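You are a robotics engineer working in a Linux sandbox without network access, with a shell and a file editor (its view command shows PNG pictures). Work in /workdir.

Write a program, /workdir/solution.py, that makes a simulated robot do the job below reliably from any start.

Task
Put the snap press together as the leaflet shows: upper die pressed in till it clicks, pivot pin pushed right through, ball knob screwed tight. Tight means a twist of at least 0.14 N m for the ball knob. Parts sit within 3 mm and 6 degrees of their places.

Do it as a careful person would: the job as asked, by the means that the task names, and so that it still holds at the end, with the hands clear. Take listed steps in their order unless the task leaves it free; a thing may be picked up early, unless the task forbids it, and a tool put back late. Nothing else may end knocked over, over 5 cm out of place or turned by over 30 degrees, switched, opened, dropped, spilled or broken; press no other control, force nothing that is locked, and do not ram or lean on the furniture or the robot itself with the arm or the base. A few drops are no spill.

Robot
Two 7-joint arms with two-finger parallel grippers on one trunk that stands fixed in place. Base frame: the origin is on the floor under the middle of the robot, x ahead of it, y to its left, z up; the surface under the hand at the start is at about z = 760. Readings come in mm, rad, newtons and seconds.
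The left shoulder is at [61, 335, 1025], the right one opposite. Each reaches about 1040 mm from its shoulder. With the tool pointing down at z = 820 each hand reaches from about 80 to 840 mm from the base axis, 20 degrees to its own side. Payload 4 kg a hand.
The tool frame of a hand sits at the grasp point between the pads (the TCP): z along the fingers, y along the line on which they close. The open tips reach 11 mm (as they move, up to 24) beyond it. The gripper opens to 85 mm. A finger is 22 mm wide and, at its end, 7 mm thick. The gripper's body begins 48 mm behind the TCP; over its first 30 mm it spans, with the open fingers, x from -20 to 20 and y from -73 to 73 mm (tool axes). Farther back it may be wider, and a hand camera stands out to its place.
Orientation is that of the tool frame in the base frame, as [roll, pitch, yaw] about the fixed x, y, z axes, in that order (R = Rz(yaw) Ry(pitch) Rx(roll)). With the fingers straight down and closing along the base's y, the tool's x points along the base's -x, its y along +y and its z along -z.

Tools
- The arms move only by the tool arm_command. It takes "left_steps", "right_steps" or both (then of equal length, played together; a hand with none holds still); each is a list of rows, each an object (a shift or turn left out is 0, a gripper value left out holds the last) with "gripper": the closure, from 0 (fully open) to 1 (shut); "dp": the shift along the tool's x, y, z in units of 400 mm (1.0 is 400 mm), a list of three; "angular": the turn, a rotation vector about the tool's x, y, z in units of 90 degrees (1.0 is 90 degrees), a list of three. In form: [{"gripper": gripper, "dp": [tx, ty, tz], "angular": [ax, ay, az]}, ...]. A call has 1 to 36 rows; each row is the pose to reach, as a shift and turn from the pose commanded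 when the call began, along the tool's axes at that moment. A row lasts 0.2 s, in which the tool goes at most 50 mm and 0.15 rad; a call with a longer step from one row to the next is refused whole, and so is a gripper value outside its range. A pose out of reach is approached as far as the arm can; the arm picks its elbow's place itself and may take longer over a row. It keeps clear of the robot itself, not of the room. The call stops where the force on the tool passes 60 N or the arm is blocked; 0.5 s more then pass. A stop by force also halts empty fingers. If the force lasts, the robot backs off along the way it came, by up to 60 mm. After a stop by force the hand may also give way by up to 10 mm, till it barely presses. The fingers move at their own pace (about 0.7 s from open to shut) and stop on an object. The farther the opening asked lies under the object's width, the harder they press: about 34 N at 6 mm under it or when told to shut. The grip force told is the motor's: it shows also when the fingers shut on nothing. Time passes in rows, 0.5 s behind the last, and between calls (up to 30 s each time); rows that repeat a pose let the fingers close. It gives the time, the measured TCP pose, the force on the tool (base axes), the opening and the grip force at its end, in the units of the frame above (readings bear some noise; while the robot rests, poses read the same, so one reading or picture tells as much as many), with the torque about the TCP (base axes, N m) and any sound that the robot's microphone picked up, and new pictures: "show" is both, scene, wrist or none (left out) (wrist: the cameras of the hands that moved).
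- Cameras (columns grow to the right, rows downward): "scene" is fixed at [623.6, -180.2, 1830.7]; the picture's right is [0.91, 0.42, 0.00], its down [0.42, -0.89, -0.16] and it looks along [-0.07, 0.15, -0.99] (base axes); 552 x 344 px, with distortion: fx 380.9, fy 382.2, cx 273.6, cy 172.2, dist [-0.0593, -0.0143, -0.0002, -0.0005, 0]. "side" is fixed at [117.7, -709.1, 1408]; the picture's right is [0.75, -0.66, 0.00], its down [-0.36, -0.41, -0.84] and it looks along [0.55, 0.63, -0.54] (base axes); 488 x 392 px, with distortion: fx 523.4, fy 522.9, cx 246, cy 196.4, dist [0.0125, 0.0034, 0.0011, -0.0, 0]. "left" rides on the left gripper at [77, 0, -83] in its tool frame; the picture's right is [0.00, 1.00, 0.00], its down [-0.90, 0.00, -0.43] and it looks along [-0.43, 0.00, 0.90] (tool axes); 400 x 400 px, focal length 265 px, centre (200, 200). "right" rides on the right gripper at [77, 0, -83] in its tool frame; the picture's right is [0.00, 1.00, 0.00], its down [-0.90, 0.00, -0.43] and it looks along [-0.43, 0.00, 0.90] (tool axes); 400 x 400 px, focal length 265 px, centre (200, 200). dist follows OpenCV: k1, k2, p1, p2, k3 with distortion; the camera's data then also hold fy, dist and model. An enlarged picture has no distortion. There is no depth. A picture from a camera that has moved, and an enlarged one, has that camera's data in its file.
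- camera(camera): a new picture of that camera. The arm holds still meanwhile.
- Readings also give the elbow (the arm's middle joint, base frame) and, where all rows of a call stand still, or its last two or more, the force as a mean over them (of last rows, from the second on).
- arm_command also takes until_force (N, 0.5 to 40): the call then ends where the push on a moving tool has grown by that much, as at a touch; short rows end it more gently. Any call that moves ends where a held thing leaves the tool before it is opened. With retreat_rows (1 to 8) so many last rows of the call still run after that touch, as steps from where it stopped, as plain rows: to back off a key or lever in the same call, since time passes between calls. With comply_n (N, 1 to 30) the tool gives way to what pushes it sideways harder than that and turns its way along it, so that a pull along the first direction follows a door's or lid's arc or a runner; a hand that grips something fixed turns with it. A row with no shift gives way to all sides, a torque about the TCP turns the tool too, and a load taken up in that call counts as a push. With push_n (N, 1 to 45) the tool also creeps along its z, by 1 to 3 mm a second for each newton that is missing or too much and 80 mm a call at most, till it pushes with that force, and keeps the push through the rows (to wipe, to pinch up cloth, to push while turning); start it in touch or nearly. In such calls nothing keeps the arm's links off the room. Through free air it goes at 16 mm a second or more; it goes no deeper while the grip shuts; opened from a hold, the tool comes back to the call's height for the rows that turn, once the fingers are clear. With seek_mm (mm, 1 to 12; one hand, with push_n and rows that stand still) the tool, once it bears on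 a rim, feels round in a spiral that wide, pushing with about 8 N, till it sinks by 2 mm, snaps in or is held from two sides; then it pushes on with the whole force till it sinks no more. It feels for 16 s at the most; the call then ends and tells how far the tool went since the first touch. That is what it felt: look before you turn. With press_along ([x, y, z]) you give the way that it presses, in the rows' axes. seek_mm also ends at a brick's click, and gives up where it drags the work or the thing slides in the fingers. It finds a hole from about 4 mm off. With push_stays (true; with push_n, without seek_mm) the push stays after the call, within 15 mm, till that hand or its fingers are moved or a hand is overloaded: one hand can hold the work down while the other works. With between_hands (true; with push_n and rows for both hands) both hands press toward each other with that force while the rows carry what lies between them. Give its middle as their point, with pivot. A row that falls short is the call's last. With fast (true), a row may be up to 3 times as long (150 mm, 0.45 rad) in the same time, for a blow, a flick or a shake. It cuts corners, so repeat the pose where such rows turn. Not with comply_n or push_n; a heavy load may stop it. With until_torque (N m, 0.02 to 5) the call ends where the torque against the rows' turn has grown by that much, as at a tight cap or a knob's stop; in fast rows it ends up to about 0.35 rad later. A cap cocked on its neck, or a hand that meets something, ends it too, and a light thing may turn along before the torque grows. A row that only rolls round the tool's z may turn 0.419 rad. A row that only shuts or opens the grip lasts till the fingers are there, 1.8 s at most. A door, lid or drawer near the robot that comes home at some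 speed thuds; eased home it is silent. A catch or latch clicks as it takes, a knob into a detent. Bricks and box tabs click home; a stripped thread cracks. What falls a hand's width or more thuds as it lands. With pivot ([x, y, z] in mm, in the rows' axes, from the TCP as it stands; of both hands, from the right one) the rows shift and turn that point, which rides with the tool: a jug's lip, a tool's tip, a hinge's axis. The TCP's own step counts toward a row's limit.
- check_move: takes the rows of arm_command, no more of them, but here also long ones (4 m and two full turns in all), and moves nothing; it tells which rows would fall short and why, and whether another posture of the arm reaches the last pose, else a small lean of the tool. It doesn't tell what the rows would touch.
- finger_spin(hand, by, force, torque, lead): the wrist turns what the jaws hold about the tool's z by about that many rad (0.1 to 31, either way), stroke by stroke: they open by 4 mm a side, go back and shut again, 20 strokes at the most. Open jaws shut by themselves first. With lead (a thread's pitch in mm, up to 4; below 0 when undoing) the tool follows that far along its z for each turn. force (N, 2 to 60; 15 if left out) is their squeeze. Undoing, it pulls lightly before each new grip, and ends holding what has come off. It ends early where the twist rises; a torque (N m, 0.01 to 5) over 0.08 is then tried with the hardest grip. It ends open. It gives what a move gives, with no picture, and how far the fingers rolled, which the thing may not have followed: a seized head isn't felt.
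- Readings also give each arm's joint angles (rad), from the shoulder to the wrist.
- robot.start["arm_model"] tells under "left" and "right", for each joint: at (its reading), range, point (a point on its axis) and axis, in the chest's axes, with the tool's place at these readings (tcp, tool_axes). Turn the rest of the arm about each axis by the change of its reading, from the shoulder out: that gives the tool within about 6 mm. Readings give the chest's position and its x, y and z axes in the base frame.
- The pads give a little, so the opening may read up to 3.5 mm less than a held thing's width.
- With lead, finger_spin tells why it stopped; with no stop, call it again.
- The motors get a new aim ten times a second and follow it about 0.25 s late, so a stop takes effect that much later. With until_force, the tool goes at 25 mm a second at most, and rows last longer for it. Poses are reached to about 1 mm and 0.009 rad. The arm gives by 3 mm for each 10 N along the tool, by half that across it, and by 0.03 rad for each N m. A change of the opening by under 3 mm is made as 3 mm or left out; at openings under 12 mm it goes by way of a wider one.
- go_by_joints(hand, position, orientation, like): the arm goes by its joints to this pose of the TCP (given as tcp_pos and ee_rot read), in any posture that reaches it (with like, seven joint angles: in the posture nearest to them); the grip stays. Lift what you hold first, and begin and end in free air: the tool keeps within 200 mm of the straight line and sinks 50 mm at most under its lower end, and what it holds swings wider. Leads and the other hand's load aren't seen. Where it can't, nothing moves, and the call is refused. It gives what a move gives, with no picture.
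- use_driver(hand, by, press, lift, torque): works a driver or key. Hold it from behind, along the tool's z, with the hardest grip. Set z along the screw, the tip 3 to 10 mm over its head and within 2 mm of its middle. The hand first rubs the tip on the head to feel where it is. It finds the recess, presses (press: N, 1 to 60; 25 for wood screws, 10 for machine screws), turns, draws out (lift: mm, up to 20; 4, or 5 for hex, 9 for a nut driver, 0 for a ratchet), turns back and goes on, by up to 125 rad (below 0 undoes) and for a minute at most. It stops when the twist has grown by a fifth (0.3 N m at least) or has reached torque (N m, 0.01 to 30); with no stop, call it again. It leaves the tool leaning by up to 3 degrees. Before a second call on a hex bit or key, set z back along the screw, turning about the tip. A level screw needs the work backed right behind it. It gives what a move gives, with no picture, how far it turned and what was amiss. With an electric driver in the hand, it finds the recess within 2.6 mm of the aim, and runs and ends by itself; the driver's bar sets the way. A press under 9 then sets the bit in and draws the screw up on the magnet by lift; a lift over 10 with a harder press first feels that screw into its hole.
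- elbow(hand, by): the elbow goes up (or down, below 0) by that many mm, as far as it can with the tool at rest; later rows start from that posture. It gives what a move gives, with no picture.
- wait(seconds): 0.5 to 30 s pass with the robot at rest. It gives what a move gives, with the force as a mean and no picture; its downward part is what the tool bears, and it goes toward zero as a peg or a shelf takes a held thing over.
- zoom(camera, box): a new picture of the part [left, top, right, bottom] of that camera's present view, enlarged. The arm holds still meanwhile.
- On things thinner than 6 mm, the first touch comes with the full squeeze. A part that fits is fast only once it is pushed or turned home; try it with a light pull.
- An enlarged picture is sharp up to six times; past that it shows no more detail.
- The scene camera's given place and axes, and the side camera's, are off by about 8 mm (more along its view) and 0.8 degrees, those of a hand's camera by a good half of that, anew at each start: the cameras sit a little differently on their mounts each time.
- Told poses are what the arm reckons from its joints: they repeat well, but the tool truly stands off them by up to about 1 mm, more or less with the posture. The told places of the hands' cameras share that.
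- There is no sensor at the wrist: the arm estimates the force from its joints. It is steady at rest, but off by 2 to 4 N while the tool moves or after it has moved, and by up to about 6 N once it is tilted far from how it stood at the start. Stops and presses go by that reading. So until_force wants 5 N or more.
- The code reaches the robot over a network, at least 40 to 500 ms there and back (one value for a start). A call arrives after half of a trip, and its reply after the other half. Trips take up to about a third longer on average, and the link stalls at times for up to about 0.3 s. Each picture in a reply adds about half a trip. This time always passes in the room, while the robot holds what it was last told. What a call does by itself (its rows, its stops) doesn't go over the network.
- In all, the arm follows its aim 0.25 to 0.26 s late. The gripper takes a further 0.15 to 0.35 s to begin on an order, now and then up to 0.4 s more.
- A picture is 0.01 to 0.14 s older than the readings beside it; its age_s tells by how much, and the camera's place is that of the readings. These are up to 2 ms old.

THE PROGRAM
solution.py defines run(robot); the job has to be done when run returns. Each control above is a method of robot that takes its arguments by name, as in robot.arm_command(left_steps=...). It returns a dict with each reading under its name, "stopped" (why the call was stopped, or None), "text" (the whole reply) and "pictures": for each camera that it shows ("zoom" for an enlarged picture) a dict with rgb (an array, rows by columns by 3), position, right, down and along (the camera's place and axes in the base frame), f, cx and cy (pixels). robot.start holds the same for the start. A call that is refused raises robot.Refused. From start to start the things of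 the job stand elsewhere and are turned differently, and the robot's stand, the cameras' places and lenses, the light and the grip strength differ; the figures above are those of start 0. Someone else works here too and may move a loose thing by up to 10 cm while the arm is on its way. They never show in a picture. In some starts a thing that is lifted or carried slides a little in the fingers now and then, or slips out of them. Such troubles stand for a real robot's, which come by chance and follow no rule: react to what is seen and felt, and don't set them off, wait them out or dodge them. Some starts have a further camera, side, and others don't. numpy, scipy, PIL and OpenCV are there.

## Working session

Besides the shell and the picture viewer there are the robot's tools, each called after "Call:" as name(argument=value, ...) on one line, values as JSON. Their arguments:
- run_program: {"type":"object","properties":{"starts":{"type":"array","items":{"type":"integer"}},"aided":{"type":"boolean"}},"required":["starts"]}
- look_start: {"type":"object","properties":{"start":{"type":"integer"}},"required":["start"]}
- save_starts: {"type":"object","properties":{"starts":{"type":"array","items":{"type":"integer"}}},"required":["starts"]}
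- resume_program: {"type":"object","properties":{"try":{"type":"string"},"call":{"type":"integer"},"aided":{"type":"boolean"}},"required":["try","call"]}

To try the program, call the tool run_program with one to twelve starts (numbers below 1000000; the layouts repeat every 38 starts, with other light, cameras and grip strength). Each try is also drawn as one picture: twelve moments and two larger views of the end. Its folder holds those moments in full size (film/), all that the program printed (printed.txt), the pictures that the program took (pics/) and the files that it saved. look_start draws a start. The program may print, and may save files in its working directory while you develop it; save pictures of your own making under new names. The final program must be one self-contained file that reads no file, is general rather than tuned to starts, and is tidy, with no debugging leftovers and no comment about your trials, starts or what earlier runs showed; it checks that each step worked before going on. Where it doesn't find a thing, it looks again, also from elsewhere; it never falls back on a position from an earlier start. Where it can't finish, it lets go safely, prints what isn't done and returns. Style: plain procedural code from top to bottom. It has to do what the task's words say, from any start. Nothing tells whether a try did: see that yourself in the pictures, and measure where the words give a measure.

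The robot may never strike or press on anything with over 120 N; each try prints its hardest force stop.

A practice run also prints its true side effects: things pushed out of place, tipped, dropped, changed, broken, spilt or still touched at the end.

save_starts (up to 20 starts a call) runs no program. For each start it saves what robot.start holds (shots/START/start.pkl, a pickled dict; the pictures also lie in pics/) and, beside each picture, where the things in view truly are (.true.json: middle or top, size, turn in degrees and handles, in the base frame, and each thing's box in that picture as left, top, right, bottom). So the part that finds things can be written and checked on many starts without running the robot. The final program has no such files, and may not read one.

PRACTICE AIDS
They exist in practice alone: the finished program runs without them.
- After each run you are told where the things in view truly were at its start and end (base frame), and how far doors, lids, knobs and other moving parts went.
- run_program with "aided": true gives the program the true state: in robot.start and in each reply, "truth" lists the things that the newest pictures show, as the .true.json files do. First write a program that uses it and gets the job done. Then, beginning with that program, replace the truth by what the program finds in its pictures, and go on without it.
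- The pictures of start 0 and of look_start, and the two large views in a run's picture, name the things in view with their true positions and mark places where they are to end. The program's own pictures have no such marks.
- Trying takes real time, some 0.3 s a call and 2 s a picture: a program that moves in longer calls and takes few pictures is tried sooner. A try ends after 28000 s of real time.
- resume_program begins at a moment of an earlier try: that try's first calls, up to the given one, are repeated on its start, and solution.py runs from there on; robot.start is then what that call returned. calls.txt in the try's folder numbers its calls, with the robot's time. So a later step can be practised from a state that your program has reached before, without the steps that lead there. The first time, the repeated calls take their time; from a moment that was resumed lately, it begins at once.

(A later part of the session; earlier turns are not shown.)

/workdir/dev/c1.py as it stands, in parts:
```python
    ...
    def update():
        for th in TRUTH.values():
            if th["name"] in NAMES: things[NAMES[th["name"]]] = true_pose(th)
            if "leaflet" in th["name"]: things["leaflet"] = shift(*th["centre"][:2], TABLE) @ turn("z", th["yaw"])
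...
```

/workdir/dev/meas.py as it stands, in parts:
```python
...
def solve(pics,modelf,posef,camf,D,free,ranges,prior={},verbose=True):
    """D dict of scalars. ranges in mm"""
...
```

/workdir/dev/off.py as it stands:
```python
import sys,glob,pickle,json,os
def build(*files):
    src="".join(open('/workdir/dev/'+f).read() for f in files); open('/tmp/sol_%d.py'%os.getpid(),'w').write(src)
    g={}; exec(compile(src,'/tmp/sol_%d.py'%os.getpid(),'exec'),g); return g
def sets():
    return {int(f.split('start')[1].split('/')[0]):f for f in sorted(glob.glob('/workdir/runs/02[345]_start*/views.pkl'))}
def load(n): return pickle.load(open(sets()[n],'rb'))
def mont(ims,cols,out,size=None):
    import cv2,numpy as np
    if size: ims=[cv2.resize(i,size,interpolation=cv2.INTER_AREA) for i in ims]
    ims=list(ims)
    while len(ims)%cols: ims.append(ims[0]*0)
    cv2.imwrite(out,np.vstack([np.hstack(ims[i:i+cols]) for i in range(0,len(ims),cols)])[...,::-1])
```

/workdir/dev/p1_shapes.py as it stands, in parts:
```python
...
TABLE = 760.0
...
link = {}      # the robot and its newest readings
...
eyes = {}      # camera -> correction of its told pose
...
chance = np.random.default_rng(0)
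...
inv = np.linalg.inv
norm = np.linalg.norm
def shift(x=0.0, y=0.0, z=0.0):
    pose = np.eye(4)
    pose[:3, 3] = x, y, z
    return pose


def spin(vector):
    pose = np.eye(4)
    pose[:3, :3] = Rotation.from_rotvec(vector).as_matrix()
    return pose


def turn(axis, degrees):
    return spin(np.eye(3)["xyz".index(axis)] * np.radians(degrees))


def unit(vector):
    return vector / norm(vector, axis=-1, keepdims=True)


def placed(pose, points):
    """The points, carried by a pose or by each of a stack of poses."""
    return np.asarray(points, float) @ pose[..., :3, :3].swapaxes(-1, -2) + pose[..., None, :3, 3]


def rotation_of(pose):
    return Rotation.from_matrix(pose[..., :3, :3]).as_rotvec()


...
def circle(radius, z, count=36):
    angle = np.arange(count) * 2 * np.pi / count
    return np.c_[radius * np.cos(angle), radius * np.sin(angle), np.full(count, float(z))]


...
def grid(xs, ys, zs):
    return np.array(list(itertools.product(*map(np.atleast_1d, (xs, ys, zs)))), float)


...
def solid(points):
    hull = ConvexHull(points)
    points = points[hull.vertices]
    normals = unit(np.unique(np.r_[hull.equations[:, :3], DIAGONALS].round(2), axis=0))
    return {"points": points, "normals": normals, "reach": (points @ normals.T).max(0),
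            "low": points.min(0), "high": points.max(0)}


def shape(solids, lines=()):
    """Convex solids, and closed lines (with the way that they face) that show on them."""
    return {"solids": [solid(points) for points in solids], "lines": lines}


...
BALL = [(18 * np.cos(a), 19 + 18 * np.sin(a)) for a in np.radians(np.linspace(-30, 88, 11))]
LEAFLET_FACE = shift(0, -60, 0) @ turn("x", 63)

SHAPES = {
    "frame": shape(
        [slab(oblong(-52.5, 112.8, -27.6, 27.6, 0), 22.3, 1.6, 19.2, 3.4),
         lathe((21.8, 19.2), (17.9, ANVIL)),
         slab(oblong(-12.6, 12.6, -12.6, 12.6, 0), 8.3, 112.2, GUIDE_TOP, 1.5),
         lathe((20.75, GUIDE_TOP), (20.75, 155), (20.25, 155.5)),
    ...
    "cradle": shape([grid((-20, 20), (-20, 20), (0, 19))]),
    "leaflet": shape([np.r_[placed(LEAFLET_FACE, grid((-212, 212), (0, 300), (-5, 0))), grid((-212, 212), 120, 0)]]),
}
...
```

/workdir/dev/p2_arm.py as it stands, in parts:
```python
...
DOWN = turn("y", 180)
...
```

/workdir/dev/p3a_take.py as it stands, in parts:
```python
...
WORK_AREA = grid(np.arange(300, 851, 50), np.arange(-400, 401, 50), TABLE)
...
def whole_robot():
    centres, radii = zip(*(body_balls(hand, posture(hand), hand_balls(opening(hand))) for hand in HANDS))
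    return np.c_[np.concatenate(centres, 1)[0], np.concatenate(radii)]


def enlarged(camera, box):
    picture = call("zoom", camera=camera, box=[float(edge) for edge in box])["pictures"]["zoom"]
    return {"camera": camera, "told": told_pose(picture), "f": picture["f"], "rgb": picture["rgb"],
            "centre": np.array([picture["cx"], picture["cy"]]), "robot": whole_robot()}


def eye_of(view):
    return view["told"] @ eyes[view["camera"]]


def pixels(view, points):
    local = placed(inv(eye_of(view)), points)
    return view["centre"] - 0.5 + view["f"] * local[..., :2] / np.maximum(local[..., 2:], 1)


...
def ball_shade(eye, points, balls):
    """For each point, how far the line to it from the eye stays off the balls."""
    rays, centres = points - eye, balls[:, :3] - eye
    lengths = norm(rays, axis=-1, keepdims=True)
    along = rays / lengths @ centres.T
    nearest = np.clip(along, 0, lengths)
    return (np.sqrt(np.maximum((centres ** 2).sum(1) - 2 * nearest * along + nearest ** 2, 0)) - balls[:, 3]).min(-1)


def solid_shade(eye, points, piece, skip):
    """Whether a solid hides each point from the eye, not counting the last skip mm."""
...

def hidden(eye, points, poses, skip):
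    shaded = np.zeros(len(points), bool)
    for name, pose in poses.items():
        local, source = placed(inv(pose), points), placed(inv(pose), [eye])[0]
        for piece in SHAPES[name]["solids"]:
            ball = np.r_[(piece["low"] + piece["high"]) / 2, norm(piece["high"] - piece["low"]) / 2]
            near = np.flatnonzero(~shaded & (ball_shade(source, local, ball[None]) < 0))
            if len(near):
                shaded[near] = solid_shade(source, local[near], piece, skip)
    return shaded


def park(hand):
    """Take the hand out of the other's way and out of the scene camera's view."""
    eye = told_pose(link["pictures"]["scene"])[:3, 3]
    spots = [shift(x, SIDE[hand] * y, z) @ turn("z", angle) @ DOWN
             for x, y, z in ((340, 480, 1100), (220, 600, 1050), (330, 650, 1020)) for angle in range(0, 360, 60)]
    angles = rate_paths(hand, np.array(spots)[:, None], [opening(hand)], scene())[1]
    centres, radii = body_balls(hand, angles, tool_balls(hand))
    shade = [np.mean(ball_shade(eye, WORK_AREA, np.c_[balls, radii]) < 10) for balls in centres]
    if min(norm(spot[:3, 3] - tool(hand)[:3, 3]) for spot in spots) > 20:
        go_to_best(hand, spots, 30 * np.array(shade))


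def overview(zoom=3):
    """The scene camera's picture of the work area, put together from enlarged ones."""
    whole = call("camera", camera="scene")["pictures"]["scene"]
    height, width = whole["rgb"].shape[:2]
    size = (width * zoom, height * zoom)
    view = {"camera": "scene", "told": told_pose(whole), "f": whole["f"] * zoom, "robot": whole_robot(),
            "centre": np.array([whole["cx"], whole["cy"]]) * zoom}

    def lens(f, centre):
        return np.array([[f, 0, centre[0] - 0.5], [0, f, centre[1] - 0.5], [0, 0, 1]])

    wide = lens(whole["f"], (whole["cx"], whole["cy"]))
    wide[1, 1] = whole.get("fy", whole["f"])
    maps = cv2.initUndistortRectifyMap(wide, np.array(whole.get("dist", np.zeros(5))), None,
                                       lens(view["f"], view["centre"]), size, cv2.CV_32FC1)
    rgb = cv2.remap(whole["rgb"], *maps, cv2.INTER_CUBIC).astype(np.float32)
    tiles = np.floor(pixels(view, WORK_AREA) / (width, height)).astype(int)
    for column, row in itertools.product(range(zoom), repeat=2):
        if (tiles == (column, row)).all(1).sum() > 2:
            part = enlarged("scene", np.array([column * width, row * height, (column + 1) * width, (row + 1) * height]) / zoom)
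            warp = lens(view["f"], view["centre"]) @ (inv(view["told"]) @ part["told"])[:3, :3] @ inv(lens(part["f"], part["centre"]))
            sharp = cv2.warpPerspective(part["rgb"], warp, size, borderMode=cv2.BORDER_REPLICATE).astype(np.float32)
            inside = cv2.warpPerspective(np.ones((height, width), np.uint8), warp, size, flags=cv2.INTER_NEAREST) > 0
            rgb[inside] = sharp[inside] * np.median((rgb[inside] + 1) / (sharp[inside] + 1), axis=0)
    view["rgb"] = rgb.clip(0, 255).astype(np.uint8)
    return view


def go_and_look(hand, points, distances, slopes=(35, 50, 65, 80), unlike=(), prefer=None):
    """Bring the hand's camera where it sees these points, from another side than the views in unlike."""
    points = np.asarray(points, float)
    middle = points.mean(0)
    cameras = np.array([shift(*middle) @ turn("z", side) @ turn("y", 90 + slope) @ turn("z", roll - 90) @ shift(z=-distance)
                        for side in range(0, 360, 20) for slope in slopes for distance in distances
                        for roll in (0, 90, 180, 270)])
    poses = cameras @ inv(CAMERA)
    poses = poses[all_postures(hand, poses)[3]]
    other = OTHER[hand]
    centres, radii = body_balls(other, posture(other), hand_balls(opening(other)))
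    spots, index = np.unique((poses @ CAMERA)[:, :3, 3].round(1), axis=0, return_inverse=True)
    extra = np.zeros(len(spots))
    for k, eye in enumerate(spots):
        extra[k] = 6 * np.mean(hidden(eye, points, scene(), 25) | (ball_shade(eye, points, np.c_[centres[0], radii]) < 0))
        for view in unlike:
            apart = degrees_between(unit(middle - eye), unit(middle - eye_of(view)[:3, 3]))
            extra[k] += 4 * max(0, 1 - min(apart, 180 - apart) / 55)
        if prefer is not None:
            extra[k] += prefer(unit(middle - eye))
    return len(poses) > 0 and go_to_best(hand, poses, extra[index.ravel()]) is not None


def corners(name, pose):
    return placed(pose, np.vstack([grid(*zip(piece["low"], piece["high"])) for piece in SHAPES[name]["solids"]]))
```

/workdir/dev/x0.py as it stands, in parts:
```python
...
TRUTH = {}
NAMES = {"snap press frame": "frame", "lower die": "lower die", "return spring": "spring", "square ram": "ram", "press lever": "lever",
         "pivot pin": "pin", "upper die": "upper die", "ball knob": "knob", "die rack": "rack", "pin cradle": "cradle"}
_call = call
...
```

View /workdir/pics/a.png

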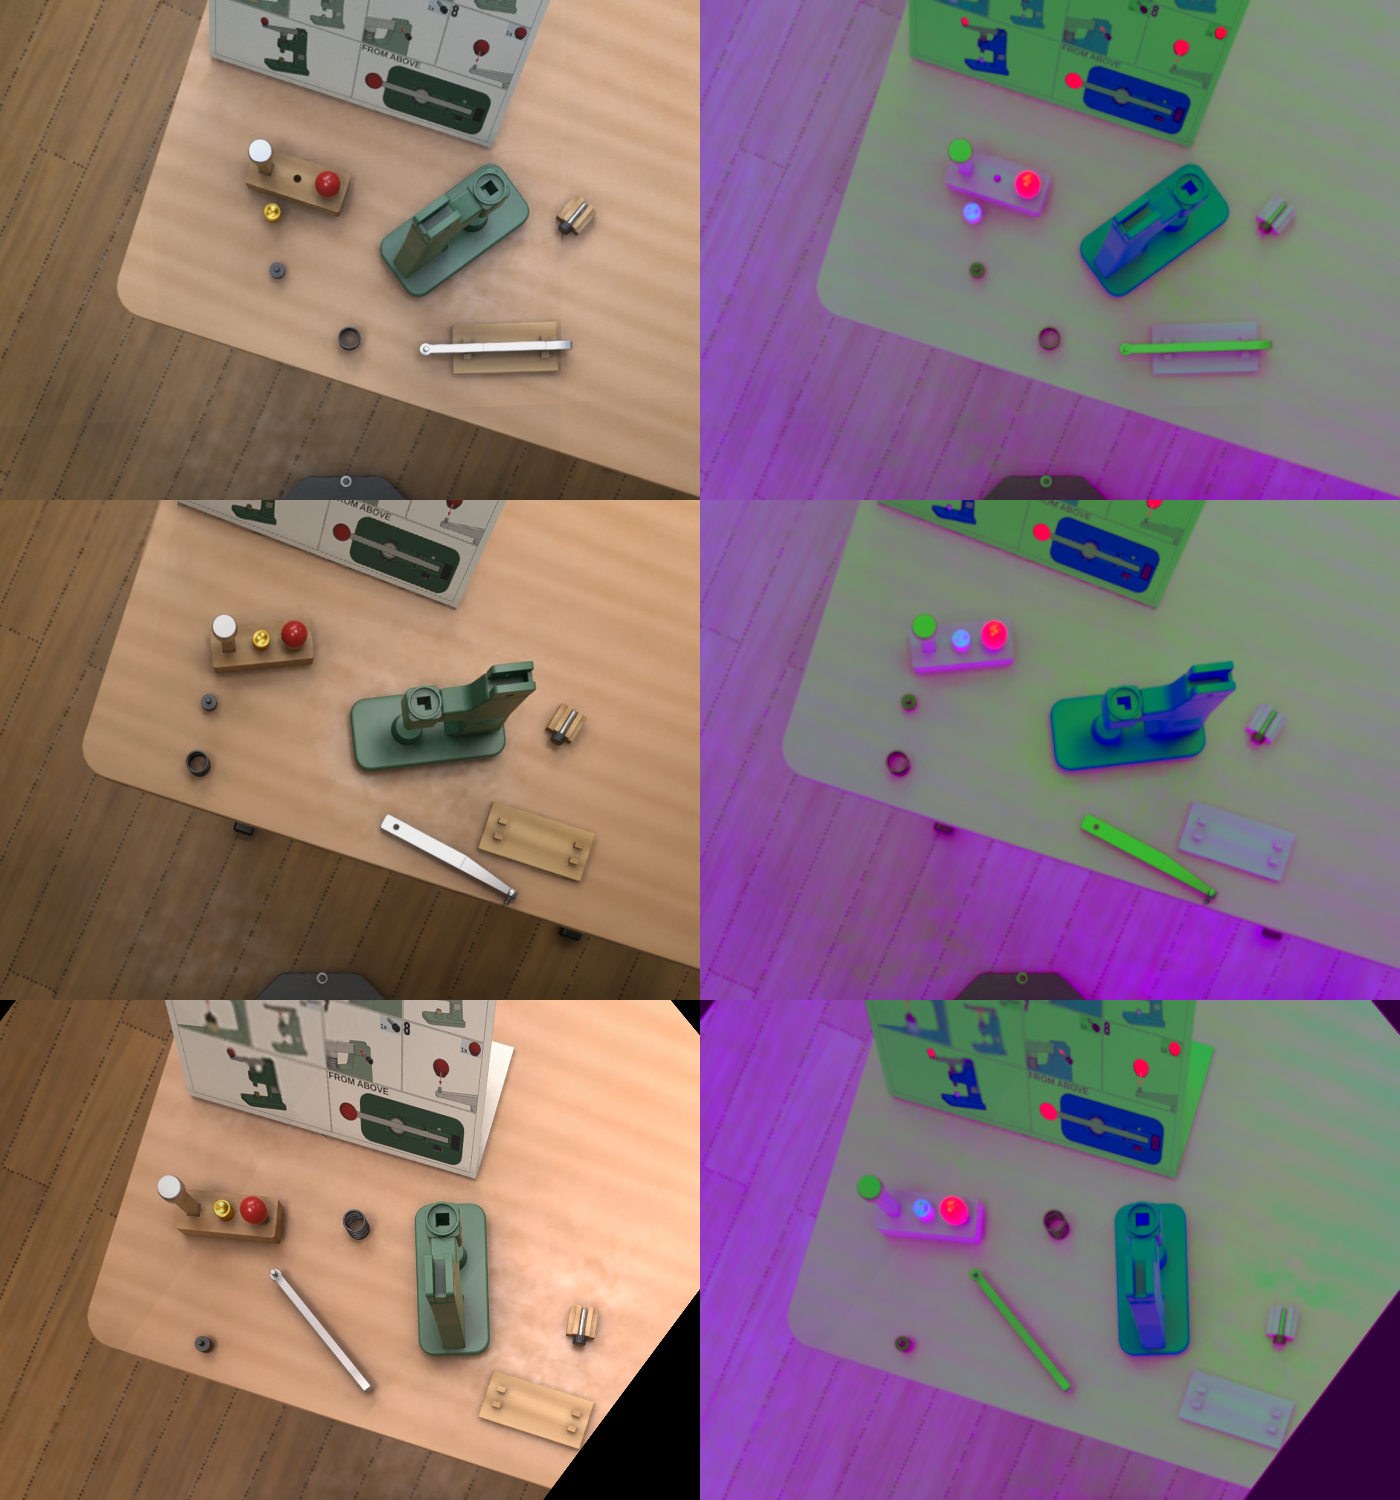

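```bash
cd /workdir/dev && cat > p3b_see.py <<'E'


# ---------------------------------------------------------------- finding things by colour

def laid(name, tilt, lift=0.0):
    """The thing tilted so, with its middle over the origin and its lowest point at lift."""
    points = placed(tilt, np.vstack([piece["points"] for piece in SHAPES[name]["solids"]]))
    low, high = points.min(0), points.max(0)
    return shift(*-(low + high)[:2] / 2, TABLE + lift - low[2]) @ tilt


LEVEL = np.eye(4)
# For each thing: its colour, and the ways it can rest as (tilt, height, number of headings to try).
LOOKS = {
    "leaflet": ("print", [(LEVEL, 0, 60)]),
    "frame": ("green", [(LEVEL, 1.6, 48)]),
    "knob": ("red", [(LEVEL, 26, 1), (LEVEL, 0, 1)]),
    "lower die": ("brass", [(LEVEL, 6, 1), (DOWN, 0, 1), (turn("y", 90), 0, 12)]),
    "lever": ("steel", [(LEVEL, 6, 90), (turn("x", 90), 0, 90), (turn("x", -90), 0, 90)]),
    "ram": ("steel", [(LEVEL, 6, 1), (DOWN, 0, 1), (turn("y", 84), 0, 36)]),
    "spring": ("dark", [(LEVEL, 0, 1), (turn("y", 90), 0, 12)]),
    "pin": ("grey", [(turn("y", 90), 8, 36), (turn("y", 82), 0, 36), (DOWN, 0, 1)]),
    "upper die": ("grey", [(LEVEL, 0, 1), (turn("y", 90), 0, 12)]),
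    "rack": ("beech", [(LEVEL, 0, 48)]),
}


def ramp(value, low, high):
    return np.clip((value - low) / (high - low), 0, 1)


def colours(view):
    """How far each pixel has each colour, judged against the table's wood."""
    if "colours" not in view:
        logs = np.log(cv2.GaussianBlur(view["rgb"].astype(np.float32), (0, 0), 0.8) + 4)
        tones = np.dstack([logs[..., 0] - logs[..., 1], logs[..., 1] - logs[..., 2], logs[..., 1]])
        sample, wood = tones[::4, ::4].reshape(-1, 3), np.array([0.22, 0.22, 4.9])
        for _ in range(4):
            like = norm((sample - wood) / (0.12, 0.14, 0.8), axis=1) < 1
            wood = np.median(sample[like], axis=0) if like.mean() > 0.03 else wood
        a, b, light = cv2.split(tones - wood.astype(np.float32))
        green = np.minimum(ramp(b - a, 0.1, 0.25), ramp(-a, 0.06, 0.14))
        steel = np.minimum(ramp(-a - b, 0.18, 0.34), 1 - green)
        dark = ramp(-light, 0.35, 0.8) * ramp(-a - b, -0.25, 0) * (1 - green)
        near_green = ramp(cv2.blur(green, (len(green) // 6,) * 2), 0, 0.02)
        view["colours"] = {
            "green": green, "steel": steel, "dark": dark, "grey": np.maximum(steel, dark), "red": ramp(a, 0.35, 0.6),
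            "brass": ramp(b - a, 0.3, 0.55) * ramp(light, -1.3, -0.8) * ramp(a, -0.3, -0.22),
            "print": np.maximum(steel, green) * near_green,
            "beech": ramp(b - a, 0.04, 0.16) * ramp(a, -0.14, -0.08),
            "wood": ramp(light, -0.75, -0.45) * ramp(a + b, -0.34, -0.2) * ramp(-abs(a), -0.25, -0.15)}
    return view["colours"]


def draw(size, outlines):
    mask = np.zeros(size, np.uint8)
    for spots in outlines:
        cv2.fillConvexPoly(mask, cv2.convexHull((spots.clip(-9999, 9999) * 16).astype(np.int32)), 1, shift=4)
    return mask


def grown(mask, by):
    return cv2.distanceTransform(1 - mask, cv2.DIST_L2, 3) <= by


def plan_view(view, picture, middle, reach, z, step):
    """A picture laid out on the level plane at z: rows run along y, columns along x."""
    count = 2 * int(reach / step) + 1
    offsets = (np.arange(count) - count // 2) * step
    spots = pixels(view, np.dstack(np.broadcast_arrays(middle[0] + offsets, middle[1] + offsets[:, None], z)))
    return cv2.remap(picture.astype(np.float32), spots.astype(np.float32), None, cv2.INTER_LINEAR)


def stencil(name, pose, eye, z, step, size):
    """Where the thing would show its colour from the eye, and a band all round it, on the plane at z."""
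    def shadow(points):
        return ((eye + (points - eye) * ((z - eye[2]) / (points[:, 2:] - eye[2])))[:, :2]) / step + size // 2

    solids = [placed(pose, piece["points"]) for piece in SHAPES[name]["solids"]]
    whole = draw((size, size), [shadow(points) for points in solids])
    core = whole
    if LOOKS[name][0] == "steel":
        core = draw((size, size), [shadow(points[points[:, 2] > points[:, 2].max() - 3.5]) for points in solids])
    return core / core.sum(), (band := grown(whole, 9 / step) & ~grown(whole, 2 / step)) / band.sum()


def candidates(name, view, middle, reach, known):
    """The likeliest (score, pose) for each way that the thing may rest within reach of middle."""
    colour, rests = LOOKS[name]
    covered = draw(view["rgb"].shape[:2], [pixels(view, placed(pose, piece["points"]))
                                            for other, pose in known.items() if other not in (name, "rack", "cradle")
                                            for piece in SHAPES[other]["solids"]])
    free = ~grown(covered, 3)
    own = colours(view)[colour] * free
    against = np.minimum(own + 0.4 * (1 - colours(view)["wood"]) * free, 1)
    eye = eye_of(view)[:3, 3] - (*middle[:2], 0)
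    found = []
    for tilt, lift, headings in rests:
        rest = laid(name, tilt, lift)
        points = placed(rest, np.vstack([piece["points"] for piece in SHAPES[name]["solids"]]))
        z = np.quantile(points[:, 2], 1 if colour == "steel" else 0.5)
        radius = norm(points[:, :2], axis=1).max() + np.ptp(points[:, 2]) * norm(eye[:2]) / (eye[2] - points[:, 2].max()) + 12
        step = max(1, (reach + radius) / 300, np.ptp(points, axis=0).min() / 30)
        plans = [plan_view(view, picture, middle, reach + radius, z, step) for picture in (own, against)]
        best = []
        for angle in np.arange(headings) * 360 / headings:
            pose = turn("z", angle) @ rest
            core, band = stencil(name, pose, eye, z, step, 2 * int(radius / step) + 1)
            scores = (cv2.matchTemplate(plans[0], core.astype(np.float32), cv2.TM_CCORR)
                      - cv2.matchTemplate(plans[1], band.astype(np.float32), cv2.TM_CCORR))
            _, score, _, spot = cv2.minMaxLoc(scores)
            best.append((score, shift(*(middle[:2] + (np.array(spot) - len(scores) // 2) * step)) @ pose))
        first = int(np.argmax([score for score, _ in best]))
        opposite = [best[(first + headings // 2 + k) % headings] for k in (-1, 0, 1)]
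        found += [best[first], max(opposite, key=lambda entry: entry[0])][:headings]
    return sorted(found, key=lambda entry: -entry[0])


# ---------------------------------------------------------------- fitting shapes to edges

def twist(change):
    pose = spin(np.radians(change[3:]))
    pose[:3, 3] = change[:3]
    return pose


def middle_of(name, pose):
    points = corners(name, np.eye(4))
    return placed(pose, [(points.min(0) + points.max(0)) / 2])[0]


def outline(name, poses, view, spacing=5):
    """Points on those edges of the thing that this view should show, and the edges' directions there."""
    pose, eye = poses[name], eye_of(view)[:3, 3]
    loops = []
    for piece in SHAPES[name]["solids"]:
        points = placed(pose, piece["points"])
        loops.append((points[cv2.convexHull(pixels(view, points).astype(np.float32), returnPoints=False)[:, 0]], piece))
    for line, facing in SHAPES[name]["lines"]:
        points = placed(pose, line)
        if unit(eye - points[0]) @ pose[:3, :3] @ facing > 0.15:
            loops.append((points, None))
    points, ways = [], []
    for loop, own in loops:
        sides = np.roll(loop, -1, 0) - loop
        lengths = norm(pixels(view, loop + sides) - pixels(view, loop), axis=1).clip(1e-6, 2000)
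        at = np.interp(np.arange(spacing / 2, lengths.sum(), spacing), np.r_[0, lengths.cumsum()], np.arange(len(loop) + 1))
        side = at.astype(int)
        spots = loop[side] + (at % 1)[:, None] * sides[side]
        seen = (abs(pixels(view, spots) / view["rgb"].shape[1::-1] - 0.5) < 0.485).all(1)
        seen[seen] = ~hidden(eye, spots[seen], poses, 1.5, own)
        points.append(spots[seen])
        ways.append(unit(sides[side][seen]))
    points, ways = np.vstack(points), np.vstack(ways)
    balls = view["robot"][norm(view["robot"][:, :3] - eye, axis=1) > view["robot"][:, 3] + 12]
    seen = ball_shade(eye, points, balls) > 1
    return points[seen], ways[seen]


def across(view, points, ways):
    """The edges' places in the picture, their normals there, and the size of a pixel at them."""
    spots = pixels(view, points)
    normals = unit((pixels(view, points + 0.1 * ways) - spots)[:, ::-1] * (1, -1))
    return spots, normals, placed(inv(eye_of(view)), points)[:, 2] / view["f"]


def edge_maps(view):
    """The picture's tones, its grain, and for eight directions the distance to the next such edge."""
    if "edges" not in view:
        tones = cv2.GaussianBlur(np.sqrt(view["rgb"].astype(np.float32) * 255), (0, 0), 0.8)
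        dx, dy = (cv2.Sobel(tones, cv2.CV_32F, *order) for order in ((1, 0), (0, 1)))
        angle = np.arctan2(2 * (dx * dy).sum(2), (dx * dx - dy * dy).sum(2)) / 2
        size = np.sqrt((dx * dx + dy * dy).sum(2))
        grain = max(float(np.median(size)), 4.0)
        edges = cv2.Canny(*((size * f(angle)).astype(np.int16) for f in (np.cos, np.sin)), 2.2 * grain, 3.5 * grain, L2gradient=True)
        gaps = [cv2.distanceTransform(((edges == 0) | (np.cos(2 * angle - k * np.pi / 4) < 0.68)).astype(np.uint8), cv2.DIST_L2, 3)
                for k in range(8)]
        view["edges"] = tones, grain / 8, np.array(gaps)
    return view["edges"]


def edge_gaps(view, spots, normals):
    gaps = edge_maps(view)[2]
    kinds = np.round(np.arctan2(normals[:, 1], normals[:, 0]) * 8 / np.pi).astype(int) % 8
    spots = np.clip(spots + 0.5, 0, np.array(gaps.shape[:0:-1]) - 1).astype(int)
    return gaps[kinds, spots[..., 1], spots[..., 0]]


def nearest_edges(view, spots, normals, reach):
    """How far along its normal the edge next to each spot lies, and how clear that edge is."""
    tones, grain, _ = edge_maps(view)
    steps = np.arange(-reach - 1, reach + 1.01, 0.5)
    rays = spots[:, None] + steps[:, None] * normals[:, None]
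    profile = sum(cv2.remap(tones, (rays + side * normals[:, None, ::-1] * (1, -1)).astype(np.float32), None,
                            cv2.INTER_CUBIC, borderMode=cv2.BORDER_REPLICATE) for side in (-1.5, 0, 1.5)) / 3
    slope = norm(profile[:, 2:] - profile[:, :-2], axis=2)
    before, at, after = slope[:, :-2], slope[:, 1:-1], slope[:, 2:]
    peaks = at * (at >= before) * (at >= after)
    best = np.arange(len(spots)), (peaks * np.exp(-(steps[2:-2] / reach) ** 2)).argmax(1)
    fine = (before - after)[best] / (2 * (before - 2 * at + after)[best] - 1e-9)
    return steps[2:-2][best[1]] + 0.5 * fine.clip(-1, 1), ramp(peaks[best], 1.2 * grain, 4 * grain)


def support(name, poses, view):
    """The share of the thing's outline that the view bears out, and the length of that outline in mm."""
    points, ways = outline(name, poses, view)
    if len(points) < 8:
        return 0.0, 0.0
    spots, normals, sizes = across(view, points, ways)
    return float(np.mean(edge_gaps(view, spots, normals) < 1 + 0.4 / sizes)), 5 * sizes.sum()


def snap(name, poses, views, axes, spread):
    """The pose, within about the spread along and about the axes, whose outline best meets the edges."""
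    seen = []
    for view in views:
        points, ways = outline(name, poses, view, 8)
        if len(points):
            spots, normals, sizes = across(view, points, ways)
            rates = [pixels(view, placed(axes @ twist(change) @ inv(axes), points)) - spots for change in np.eye(6)]
            seen.append((view, spots, normals, sizes, np.reshape(rates, (6, -1))))
    if not seen:
        return poses[name]
    tries = np.r_[np.zeros((1, 6)), chance.normal(0, 1, (1500, 6))]
    for blur, scatter in ((2.0, 0.45), (1.4, 0.25), (1.0, 0.12), (0.7, 0.06), (0.5, 0)):
        meets = [np.exp(-0.5 * (edge_gaps(view, spots + (tries * spread @ rates).reshape(len(tries), -1, 2), normals)
                                / np.maximum(blur / sizes, 1)) ** 2) for view, spots, normals, sizes, rates in seen]
        best = tries[np.argsort(0.004 * (tries ** 2).sum(1) - np.hstack(meets).mean(1))[:30]]
        tries = np.r_[best, np.repeat(best, 20, 0) + chance.normal(0, scatter, (600, 6))]
    return axes @ twist(best[0] * spread) @ inv(axes) @ poses[name]


def fit(views, poses, free, reaches=(2.5, 1.5, 0.8, 0.6), calibrate=False):
    """Refine the poses of the free things (name -> axes, spread, expected pose), and the views' cameras."""
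    poses = dict(poses)
    cameras = sorted({view["camera"] for view in views}) if calibrate else []
    spreads = np.concatenate([spread for _, spread, _ in free.values()] + [NUDGE] * len(views)
                             + [MOUNTING * (2 if camera == "scene" else 1) for camera in cameras])

    def amount(pose):
        return np.r_[pose[:3, 3], np.degrees(rotation_of(pose))]

    def rates(axes, points, normals):
        local = normals @ axes[:3, :3]
        return np.c_[local, np.radians(np.cross(placed(inv(axes), points), local))]

    for reach in reaches:
        rows, errors, weights = [np.zeros((0, len(spreads)))], [[]], [[]]
        for (k, (name, (axes, _, _))), (v, view) in itertools.product(enumerate(free.items()), enumerate(views)):
            points, ways = outline(name, poses, view)
            if len(points) > 3:
                spots, normals, sizes = across(view, points, ways)
                offsets, clear = nearest_edges(view, spots, normals, max(2, round(reach / np.median(sizes))))
                eye = eye_of(view)
                normals = np.c_[normals, -(normals * (spots + 0.5 - view["centre"])).sum(1) / view["f"]] @ eye[:3, :3].T
                row = np.zeros((len(points), len(spreads) // 6, 6))
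                row[:, k] = rates(axes, points, normals)
                row[:, len(free) + v] = -rates(eye, points, normals)
                if calibrate:
                    row[:, len(free) + len(views) + cameras.index(view["camera"])] = row[:, len(free) + v]
                rows.append(row.reshape(len(points), -1))
                errors.append(offsets * sizes)
                weights.append(clear / (0.3 + sizes) ** 2)
        rows, errors, weights = np.vstack(rows), np.concatenate(errors), np.concatenate(weights)
        present = np.concatenate([amount(inv(axes) @ poses[name] @ inv(expected) @ axes) for name, (axes, _, expected) in free.items()]
                                 + [amount(view["nudge"]) for view in views] + [amount(eyes[camera]) for camera in cameras])
        change = np.zeros(len(spreads))
        for _ in range(8):
            weighted = rows.T * (weights / (1 + ((errors - rows @ change) / (0.3 * reach)) ** 2))
            change = np.linalg.solve(weighted @ rows + np.diag(spreads ** -2.0), weighted @ errors - present / spreads ** 2)
        moves = iter([twist(part) for part in change.reshape(-1, 6)])
        for name, (axes, _, _) in free.items():
            poses[name] = axes @ next(moves) @ inv(axes) @ poses[name]
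        for view in views:
            view["nudge"] = view["nudge"] @ next(moves)
        for camera in cameras:
            eyes[camera] = eyes[camera] @ next(moves)
    return poses


NUDGE = np.array([0.6, 0.6, 0.6, 0.1, 0.1, 0.1])
MOUNTING = np.array([5, 5, 7, 0.5, 0.5, 0.5])
STANDING = np.array([6, 6, 0.3, 0.1, 0.1, 5])
LYING = np.array([4, 4, 5, 3, 3, 8])


def refined(name, pose, views, known, spread):
    """The thing's pose from a rough one."""
    axes = shift(*middle_of(name, pose))
    poses = {**known, name: pose}
    for part in (1, 0.4):
        poses[name] = snap(name, poses, views, axes, spread * part)
    return fit(views, poses, {name: (axes, spread, pose)})[name]


def recognise(name, views, middle, reach, known):
    """The thing's pose within reach of middle and how well the newest view bears it out, or None."""
    best, most = None, 0
    found = candidates(name, views[-1], middle, reach, known)
    spread = STANDING if name in ("frame", "rack", "leaflet") else LYING
    for score, rough in found:
        if score > max(0.15, found[0][0] - 0.3):
            copies = [dict(view) for view in views]
            pose = refined(name, rough, copies, known, spread)
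            shares, lengths = np.array([support(name, {**known, name: pose}, view) for view in copies]).T
            merit = ((shares - 0.4) * lengths).sum() * (score + 0.5)
            if link.get("debug"): print("     cand", name, round(score, 2), pose[:3, 3], pose[:3, 2], shares, lengths, round(merit, 1))
            if merit > most:
                best, most = (pose, shares[-1]), merit
    return best
E
python3 - <<'E'
s=open('/workdir/dev/p3a_take.py').read()
s=s.replace('''"centre": np.array([picture["cx"], picture["cy"]]), "robot": whole_robot()}''','''"centre": np.array([picture["cx"], picture["cy"]]), "robot": whole_robot(), "nudge": np.eye(4)}''')
s=s.replace('''return view["told"] @ eyes[view["camera"]]''','''return view["told"] @ eyes[view["camera"]] @ view["nudge"]''')
s=s.replace('''"centre": np.array([whole["cx"], whole["cy"]]) * zoom}''','''"centre": np.array([whole["cx"], whole["cy"]]) * zoom, "nudge": np.eye(4)}''')
s=s.replace('''def hidden(eye, points, poses, skip):
    shaded = np.zeros(len(points), bool)
    for name, pose in poses.items():
        local, source = placed(inv(pose), points), placed(inv(pose), [eye])[0]
        for piece in SHAPES[name]["solids"]:
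            ball = np.r_[(piece["low"] + piece["high"]) / 2, norm(piece["high"] - piece["low"]) / 2]
            near = np.flatnonzero(~shaded & (ball_shade(source, local, ball[None]) < 0))
            if len(near):
                shaded[near] = solid_shade(source, local[near], piece, skip)
    return shaded''','''def hidden(eye, points, poses, skip, own=None):
    """Whether any solid but their own hides each of the points from the eye."""
    pieces = [(pose, piece) for name, pose in poses.items() for piece in SHAPES[name]["solids"] if piece is not own]
    balls = np.array([np.r_[(pose @ piece["middle"])[:3], piece["radius"]] for pose, piece in pieces]).reshape(-1, 4)
    shaded = np.zeros(len(points), bool)
    for (pose, piece), near in zip(pieces, (ball_shade(eye, points, balls) < 0).T):
        near = near & ~shaded
        if near.any():
            shaded[near] = solid_shade(placed(inv(pose), [eye])[0], placed(inv(pose), points[near]), piece, skip)
    return shaded''')
s=s.replace('''"""For each point, how far the line to it from the eye stays off the balls."""''','''"""How far the line from the eye to each point stays off each ball."""''')
s=s.replace('''return (np.sqrt(np.maximum((centres ** 2).sum(1) - 2 * nearest * along + nearest ** 2, 0)) - balls[:, 3]).min(-1)''','''return np.sqrt(np.maximum((centres ** 2).sum(1) - 2 * nearest * along + nearest ** 2, 0)) - balls[:, 3]''')
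s=s.replace('np.mean(ball_shade(eye, WORK_AREA, np.c_[balls, radii]) < 10)','np.mean(ball_shade(eye, WORK_AREA, np.c_[balls, radii]).min(1) < 10)')
s=s.replace('(ball_shade(eye, points, np.c_[centres[0], radii]) < 0)','(ball_shade(eye, points, np.c_[centres[0], radii]).min(1) < 0)')
open('/workdir/dev/p3a_take.py','w').write(s)
s=open('/workdir/dev/p3b_see.py').read()
s=s.replace('seen = ball_shade(eye, points, balls) > 1','seen = ball_shade(eye, points, balls).min(1) > 1')
open('/workdir/dev/p3b_see.py','w').write(s)
s=open('/workdir/dev/p1_shapes.py').read()
s=s.replace('''    return {"points": points, "normals": normals, "reach": (points @ normals.T).max(0),
            "low": points.min(0), "high": points.max(0)}''','''    low, high = points.min(0), points.max(0)
    return {"points": points, "normals": normals, "reach": (points @ normals.T).max(0), "low": low, "high": high,
            "middle": np.r_[(low + high) / 2, 1], "radius": norm(points - (low + high) / 2, axis=1).max()}''')
s=s.replace('''LEAFLET_FACE = shift(0, -60, 0) @ turn("x", 63)
''','')
s=s.replace('''shape([np.r_[placed(LEAFLET_FACE, grid((-212, 212), (0, 300), (-5, 0))), grid((-212, 212), 120, 0)]])''','''shape([np.r_[grid((-210, 210), -96, (0, 3)), grid((-210, 210), (92, 96), 265)], grid((-210, 210), (-90, 50), (0, 2))])''')
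open('/workdir/dev/p1_shapes.py','w').write(s)
E
cat >> off.py <<'E'
def prep(g,n):
    import numpy as np
    V=load(n)
    g['eyes'].update(scene=np.eye(4),left=np.eye(4),right=np.eye(4))
    for k,v in V.items():
        for w in (v if isinstance(v,list) else [v]):
            if isinstance(w,dict) and 'rgb' in w: w.setdefault('nudge',np.eye(4))
    T={g['NAMES'][k]:g['true_pose'](t) for k,t in V['truth'].items() if k in g['NAMES']}
    for k,t in V['truth'].items():
        if 'leaflet' in k: T['leaflet']=g['shift'](*t['centre'][:2],760)@g['turn']('z',t['yaw'])
    return V,T
def overlay(g,view,poses,names=None,gamma=0.75,k=1):
    import numpy as np,cv2
    im=(255*(view['rgb']/255.)**gamma).astype(np.uint8).copy()
    if k!=1: im=cv2.resize(im,None,fx=k,fy=k,interpolation=cv2.INTER_CUBIC)
    for name in names or poses:
        P,W=g['outline'](name,poses,view)
        if len(P)==0: continue
        s,nr,sz=g['across'](view,P,W); ok=g['edge_gaps'](view,s,nr)<1+0.4/sz
        for p,o in zip((s+0.5)*k-0.5,ok): cv2.circle(im,(int(round(p[0])),int(round(p[1]))),1 if k>1 else 0,(0,255,255) if o else (255,0,255),-1)
    return im
E
cat > /tmp/a.py <<'E'
import sys; sys.path.insert(0,'/workdir/dev')
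from off import *
g=build('p1_shapes.py','p2_arm.py','p3a_take.py','p3b_see.py','x0.py'); globals().update(g)
ims=[]
for n in sets():
    V,T=prep(g,n); v=V['scene']; known={}; line='%d '%n
    for name in LOOKS:
        t=time.time(); c=candidates(name,v,np.array([650.,0]),450,known)
        known[name]=c[0][1]
        e=middle_of(name,c[0][1])-middle_of(name,T[name]) if name in T else np.zeros(3)
        line+='| %s %.2f/%.2f %d,%d t%.1f'%(name[:4],c[0][0],c[min(1,len(c)-1)][0],e[0],e[1],time.time()-t)
    print(line)
    if n in (39,44): ims.append(overlay(g,v,known))
mont(ims,1,'/workdir/pics/a.png')
E
python3 /tmp/a.py
```

```text
39 | leaf 0.75/0.43 -42,13 t0.3| fram 0.71/0.70 13,-11 t0.2| knob 0.78/0.76 5,2 t0.1| lowe 0.71/0.70 4,0 t0.2| leve 0.69/0.69 6,-3 t2.6| ram 0.98/0.97 -88,-175 t0.5| spri 0.73/0.73 -1,-7 t0.1| pin 0.68/0.67 5,-4 t0.5| uppe 0.76/0.74 108,232 t0.1| rack 0.39/0.39 128,-466 t0.5
38 | leaf 0.69/0.47 -4,5 t0.2| fram 0.76/0.70 -7,32 t0.2| knob 0.77/0.74 -4,10 t0.1| lowe 0.60/0.57 -7,7 t0.2| leve 0.85/0.84 -2,12 t2.6| ram 0.99/0.95 -114,5 t0.4| spri 0.54/0.50 -10,7 t0.1| pin 0.69/0.69 102,135 t0.5| uppe 0.75/0.75 154,30 t0.2| rack 0.30/0.30 357,377 t0.5
40 | leaf 0.66/0.54 2,3 t0.2| fram 0.82/0.78 13,-15 t0.2| knob 0.85/0.82 6,-6 t0.1| lowe 0.86/0.83 5,-4 t0.2| leve 0.88/0.87 9,-15 t2.6| ram 1.00/0.98 -174,-54 t0.5| spri 0.65/0.60 4,-11 t0.2| pin 0.78/0.77 9,-17 t0.6| uppe 0.67/0.66 162,26 t0.1| rack 0.46/0.46 -246,-497 t0.5
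41 | leaf 0.58/0.49 -10,13 t0.3| fram 0.86/0.67 6,-1 t0.2| knob 0.82/0.78 12,-8 t0.1| lowe 0.75/0.73 12,-8 t0.2| leve 0.82/0.80 580,-22 t2.7| ram 1.00/0.99 72,-33 t0.4| spri 0.62/0.57 1,3 t0.1| pin 0.74/0.74 -207,-105 t0.5| uppe 0.72/0.72 1,-3 t0.2| rack 0.39/0.39 -295,-405 t0.5
42 | leaf 0.78/0.43 -1,14 t0.2| fram 0.69/0.66 0,20 t0.2| knob 0.79/0.75 5,3 t0.1| lowe 0.71/0.69 4,4 t0.2| leve 0.83/0.82 0,4 t2.6| ram 0.99/0.96 -43,43 t0.5| spri 0.76/0.71 -4,3 t0.2| pin 0.71/0.71 364,66 t0.5| uppe 0.72/0.72 102,-15 t0.2| rack 0.40/0.40 -274,-374 t0.5
43 | leaf 0.70/0.39 15,14 t0.2| fram 0.81/0.70 9,14 t0.2| knob 0.82/0.79 17,7 t0.1| lowe 0.74/0.73 18,9 t0.2| leve 0.87/0.82 4,4 t2.7| ram 0.99/0.98 -123,-7 t0.5| spri 0.72/0.65 4,5 t0.2| pin 0.71/0.71 10,0 t0.6| uppe 0.69/0.69 190,3 t0.1| rack 0.35/0.35 -276,-359 t0.5
44 | leaf 0.63/0.32 4,8 t0.3| fram 0.73/0.64 12,22 t0.2| knob 0.74/0.71 9,7 t0.1| lowe 0.63/0.62 7,7 t0.2| leve 0.77/0.76 0,-3 t2.6| ram 0.97/0.96 174,-410 t0.4| spri 0.86/0.80 -2,0 t0.2| pin 0.64/0.64 1,2 t0.5| uppe 0.71/0.70 0,-6 t0.2| rack 0.38/0.38 412,165 t0.5
45 | leaf 0.73/0.51 15,12 t0.2| fram 0.84/0.75 8,10 t0.2| knob 0.84/0.81 9,-2 t0.1| lowe 0.76/0.74 10,-1 t0.2| leve 0.89/0.89 499,-16 t2.7| ram 1.00/0.99 52,-37 t0.5| spri 0.55/0.55 9,282 t0.2| pin 0.80/0.73 4,530 t0.5| uppe 0.54/0.54 -172,-362 t0.2| rack 0.36/0.36 335,-570 t0.5
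46 | leaf 0.72/0.46 -4,-5 t0.2| fram 0.86/0.75 -3,-7 t0.2| knob 0.80/0.77 -2,-2 t0.1| lowe 0.77/0.75 -3,-2 t0.2| leve 0.81/0.80 2,0 t2.7| ram 0.98/0.96 11,60 t0.5| spri 0.72/0.69 -3,-8 t0.1| pin 0.80/0.64 -76,435 t0.6| uppe 0.59/0.53 58,-448 t0.2| rack 0.50/0.50 -462,-612 t0.5
47 | leaf 0.51/0.38 -28,40 t0.2| fram 0.80/0.62 -8,11 t0.2| knob 0.79/0.76 0,11 t0.1| lowe 0.71/0.68 0,11 t0.2| leve 0.76/0.75 -3,17 t2.5| ram 0.99/0.95 -172,-34 t0.5| spri 0.70/0.70 -8,14 t0.2| pin 0.72/0.70 148,118 t0.6| uppe 0.76/0.74 223,50 t0.2| rack 0.31/0.31 -456,-423 t0.5
48 | leaf 0.70/0.47 2,40 t0.2| fram 0.83/0.66 -7,8 t0.2| knob 0.80/0.77 -6,6 t0.1| lowe 0.77/0.75 -6,7 t0.2| leve 0.74/0.73 0,8 t2.7| ram 0.99/0.98 -152,-110 t0.5| spri 0.64/0.64 -16,4 t0.2| pin 0.67/0.66 -4,7 t0.5| uppe 0.77/0.77 162,92 t0.2| rack 0.42/0.42 -273,-387 t0.5
```

```bash
cd /workdir/dev && cat > /tmp/a.py <<'E'
import sys; sys.path.insert(0,'/workdir/dev')
from off import *
g=build('p1_shapes.py','p2_arm.py','p3a_take.py','p3b_see.py','x0.py'); globals().update(g)
ims=[]
for n in (39,41,45,47,48,38):
    V,T=prep(g,n); v=V['scene']; known={}
    for name in ('leaflet',):
        known[name]=candidates(name,v,np.array([650.,0]),450,known)[0][1]
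        known[name]=T[name]
    c=pixels(v,[T['leaflet'][:3,3]+(0,0,80)])[0].astype(int)
    im=overlay(g,v,known); im=cv2.dilate(im,np.ones((2,2)))
    im=cv2.copyMakeBorder(im,400,400,400,400,0)[c[1]+100:c[1]+700,c[0]+100:c[0]+700]
    ims.append(im)
mont(ims,3,'/workdir/pics/a.png')
E
python3 /tmp/a.py
```

```text
(no output)
```

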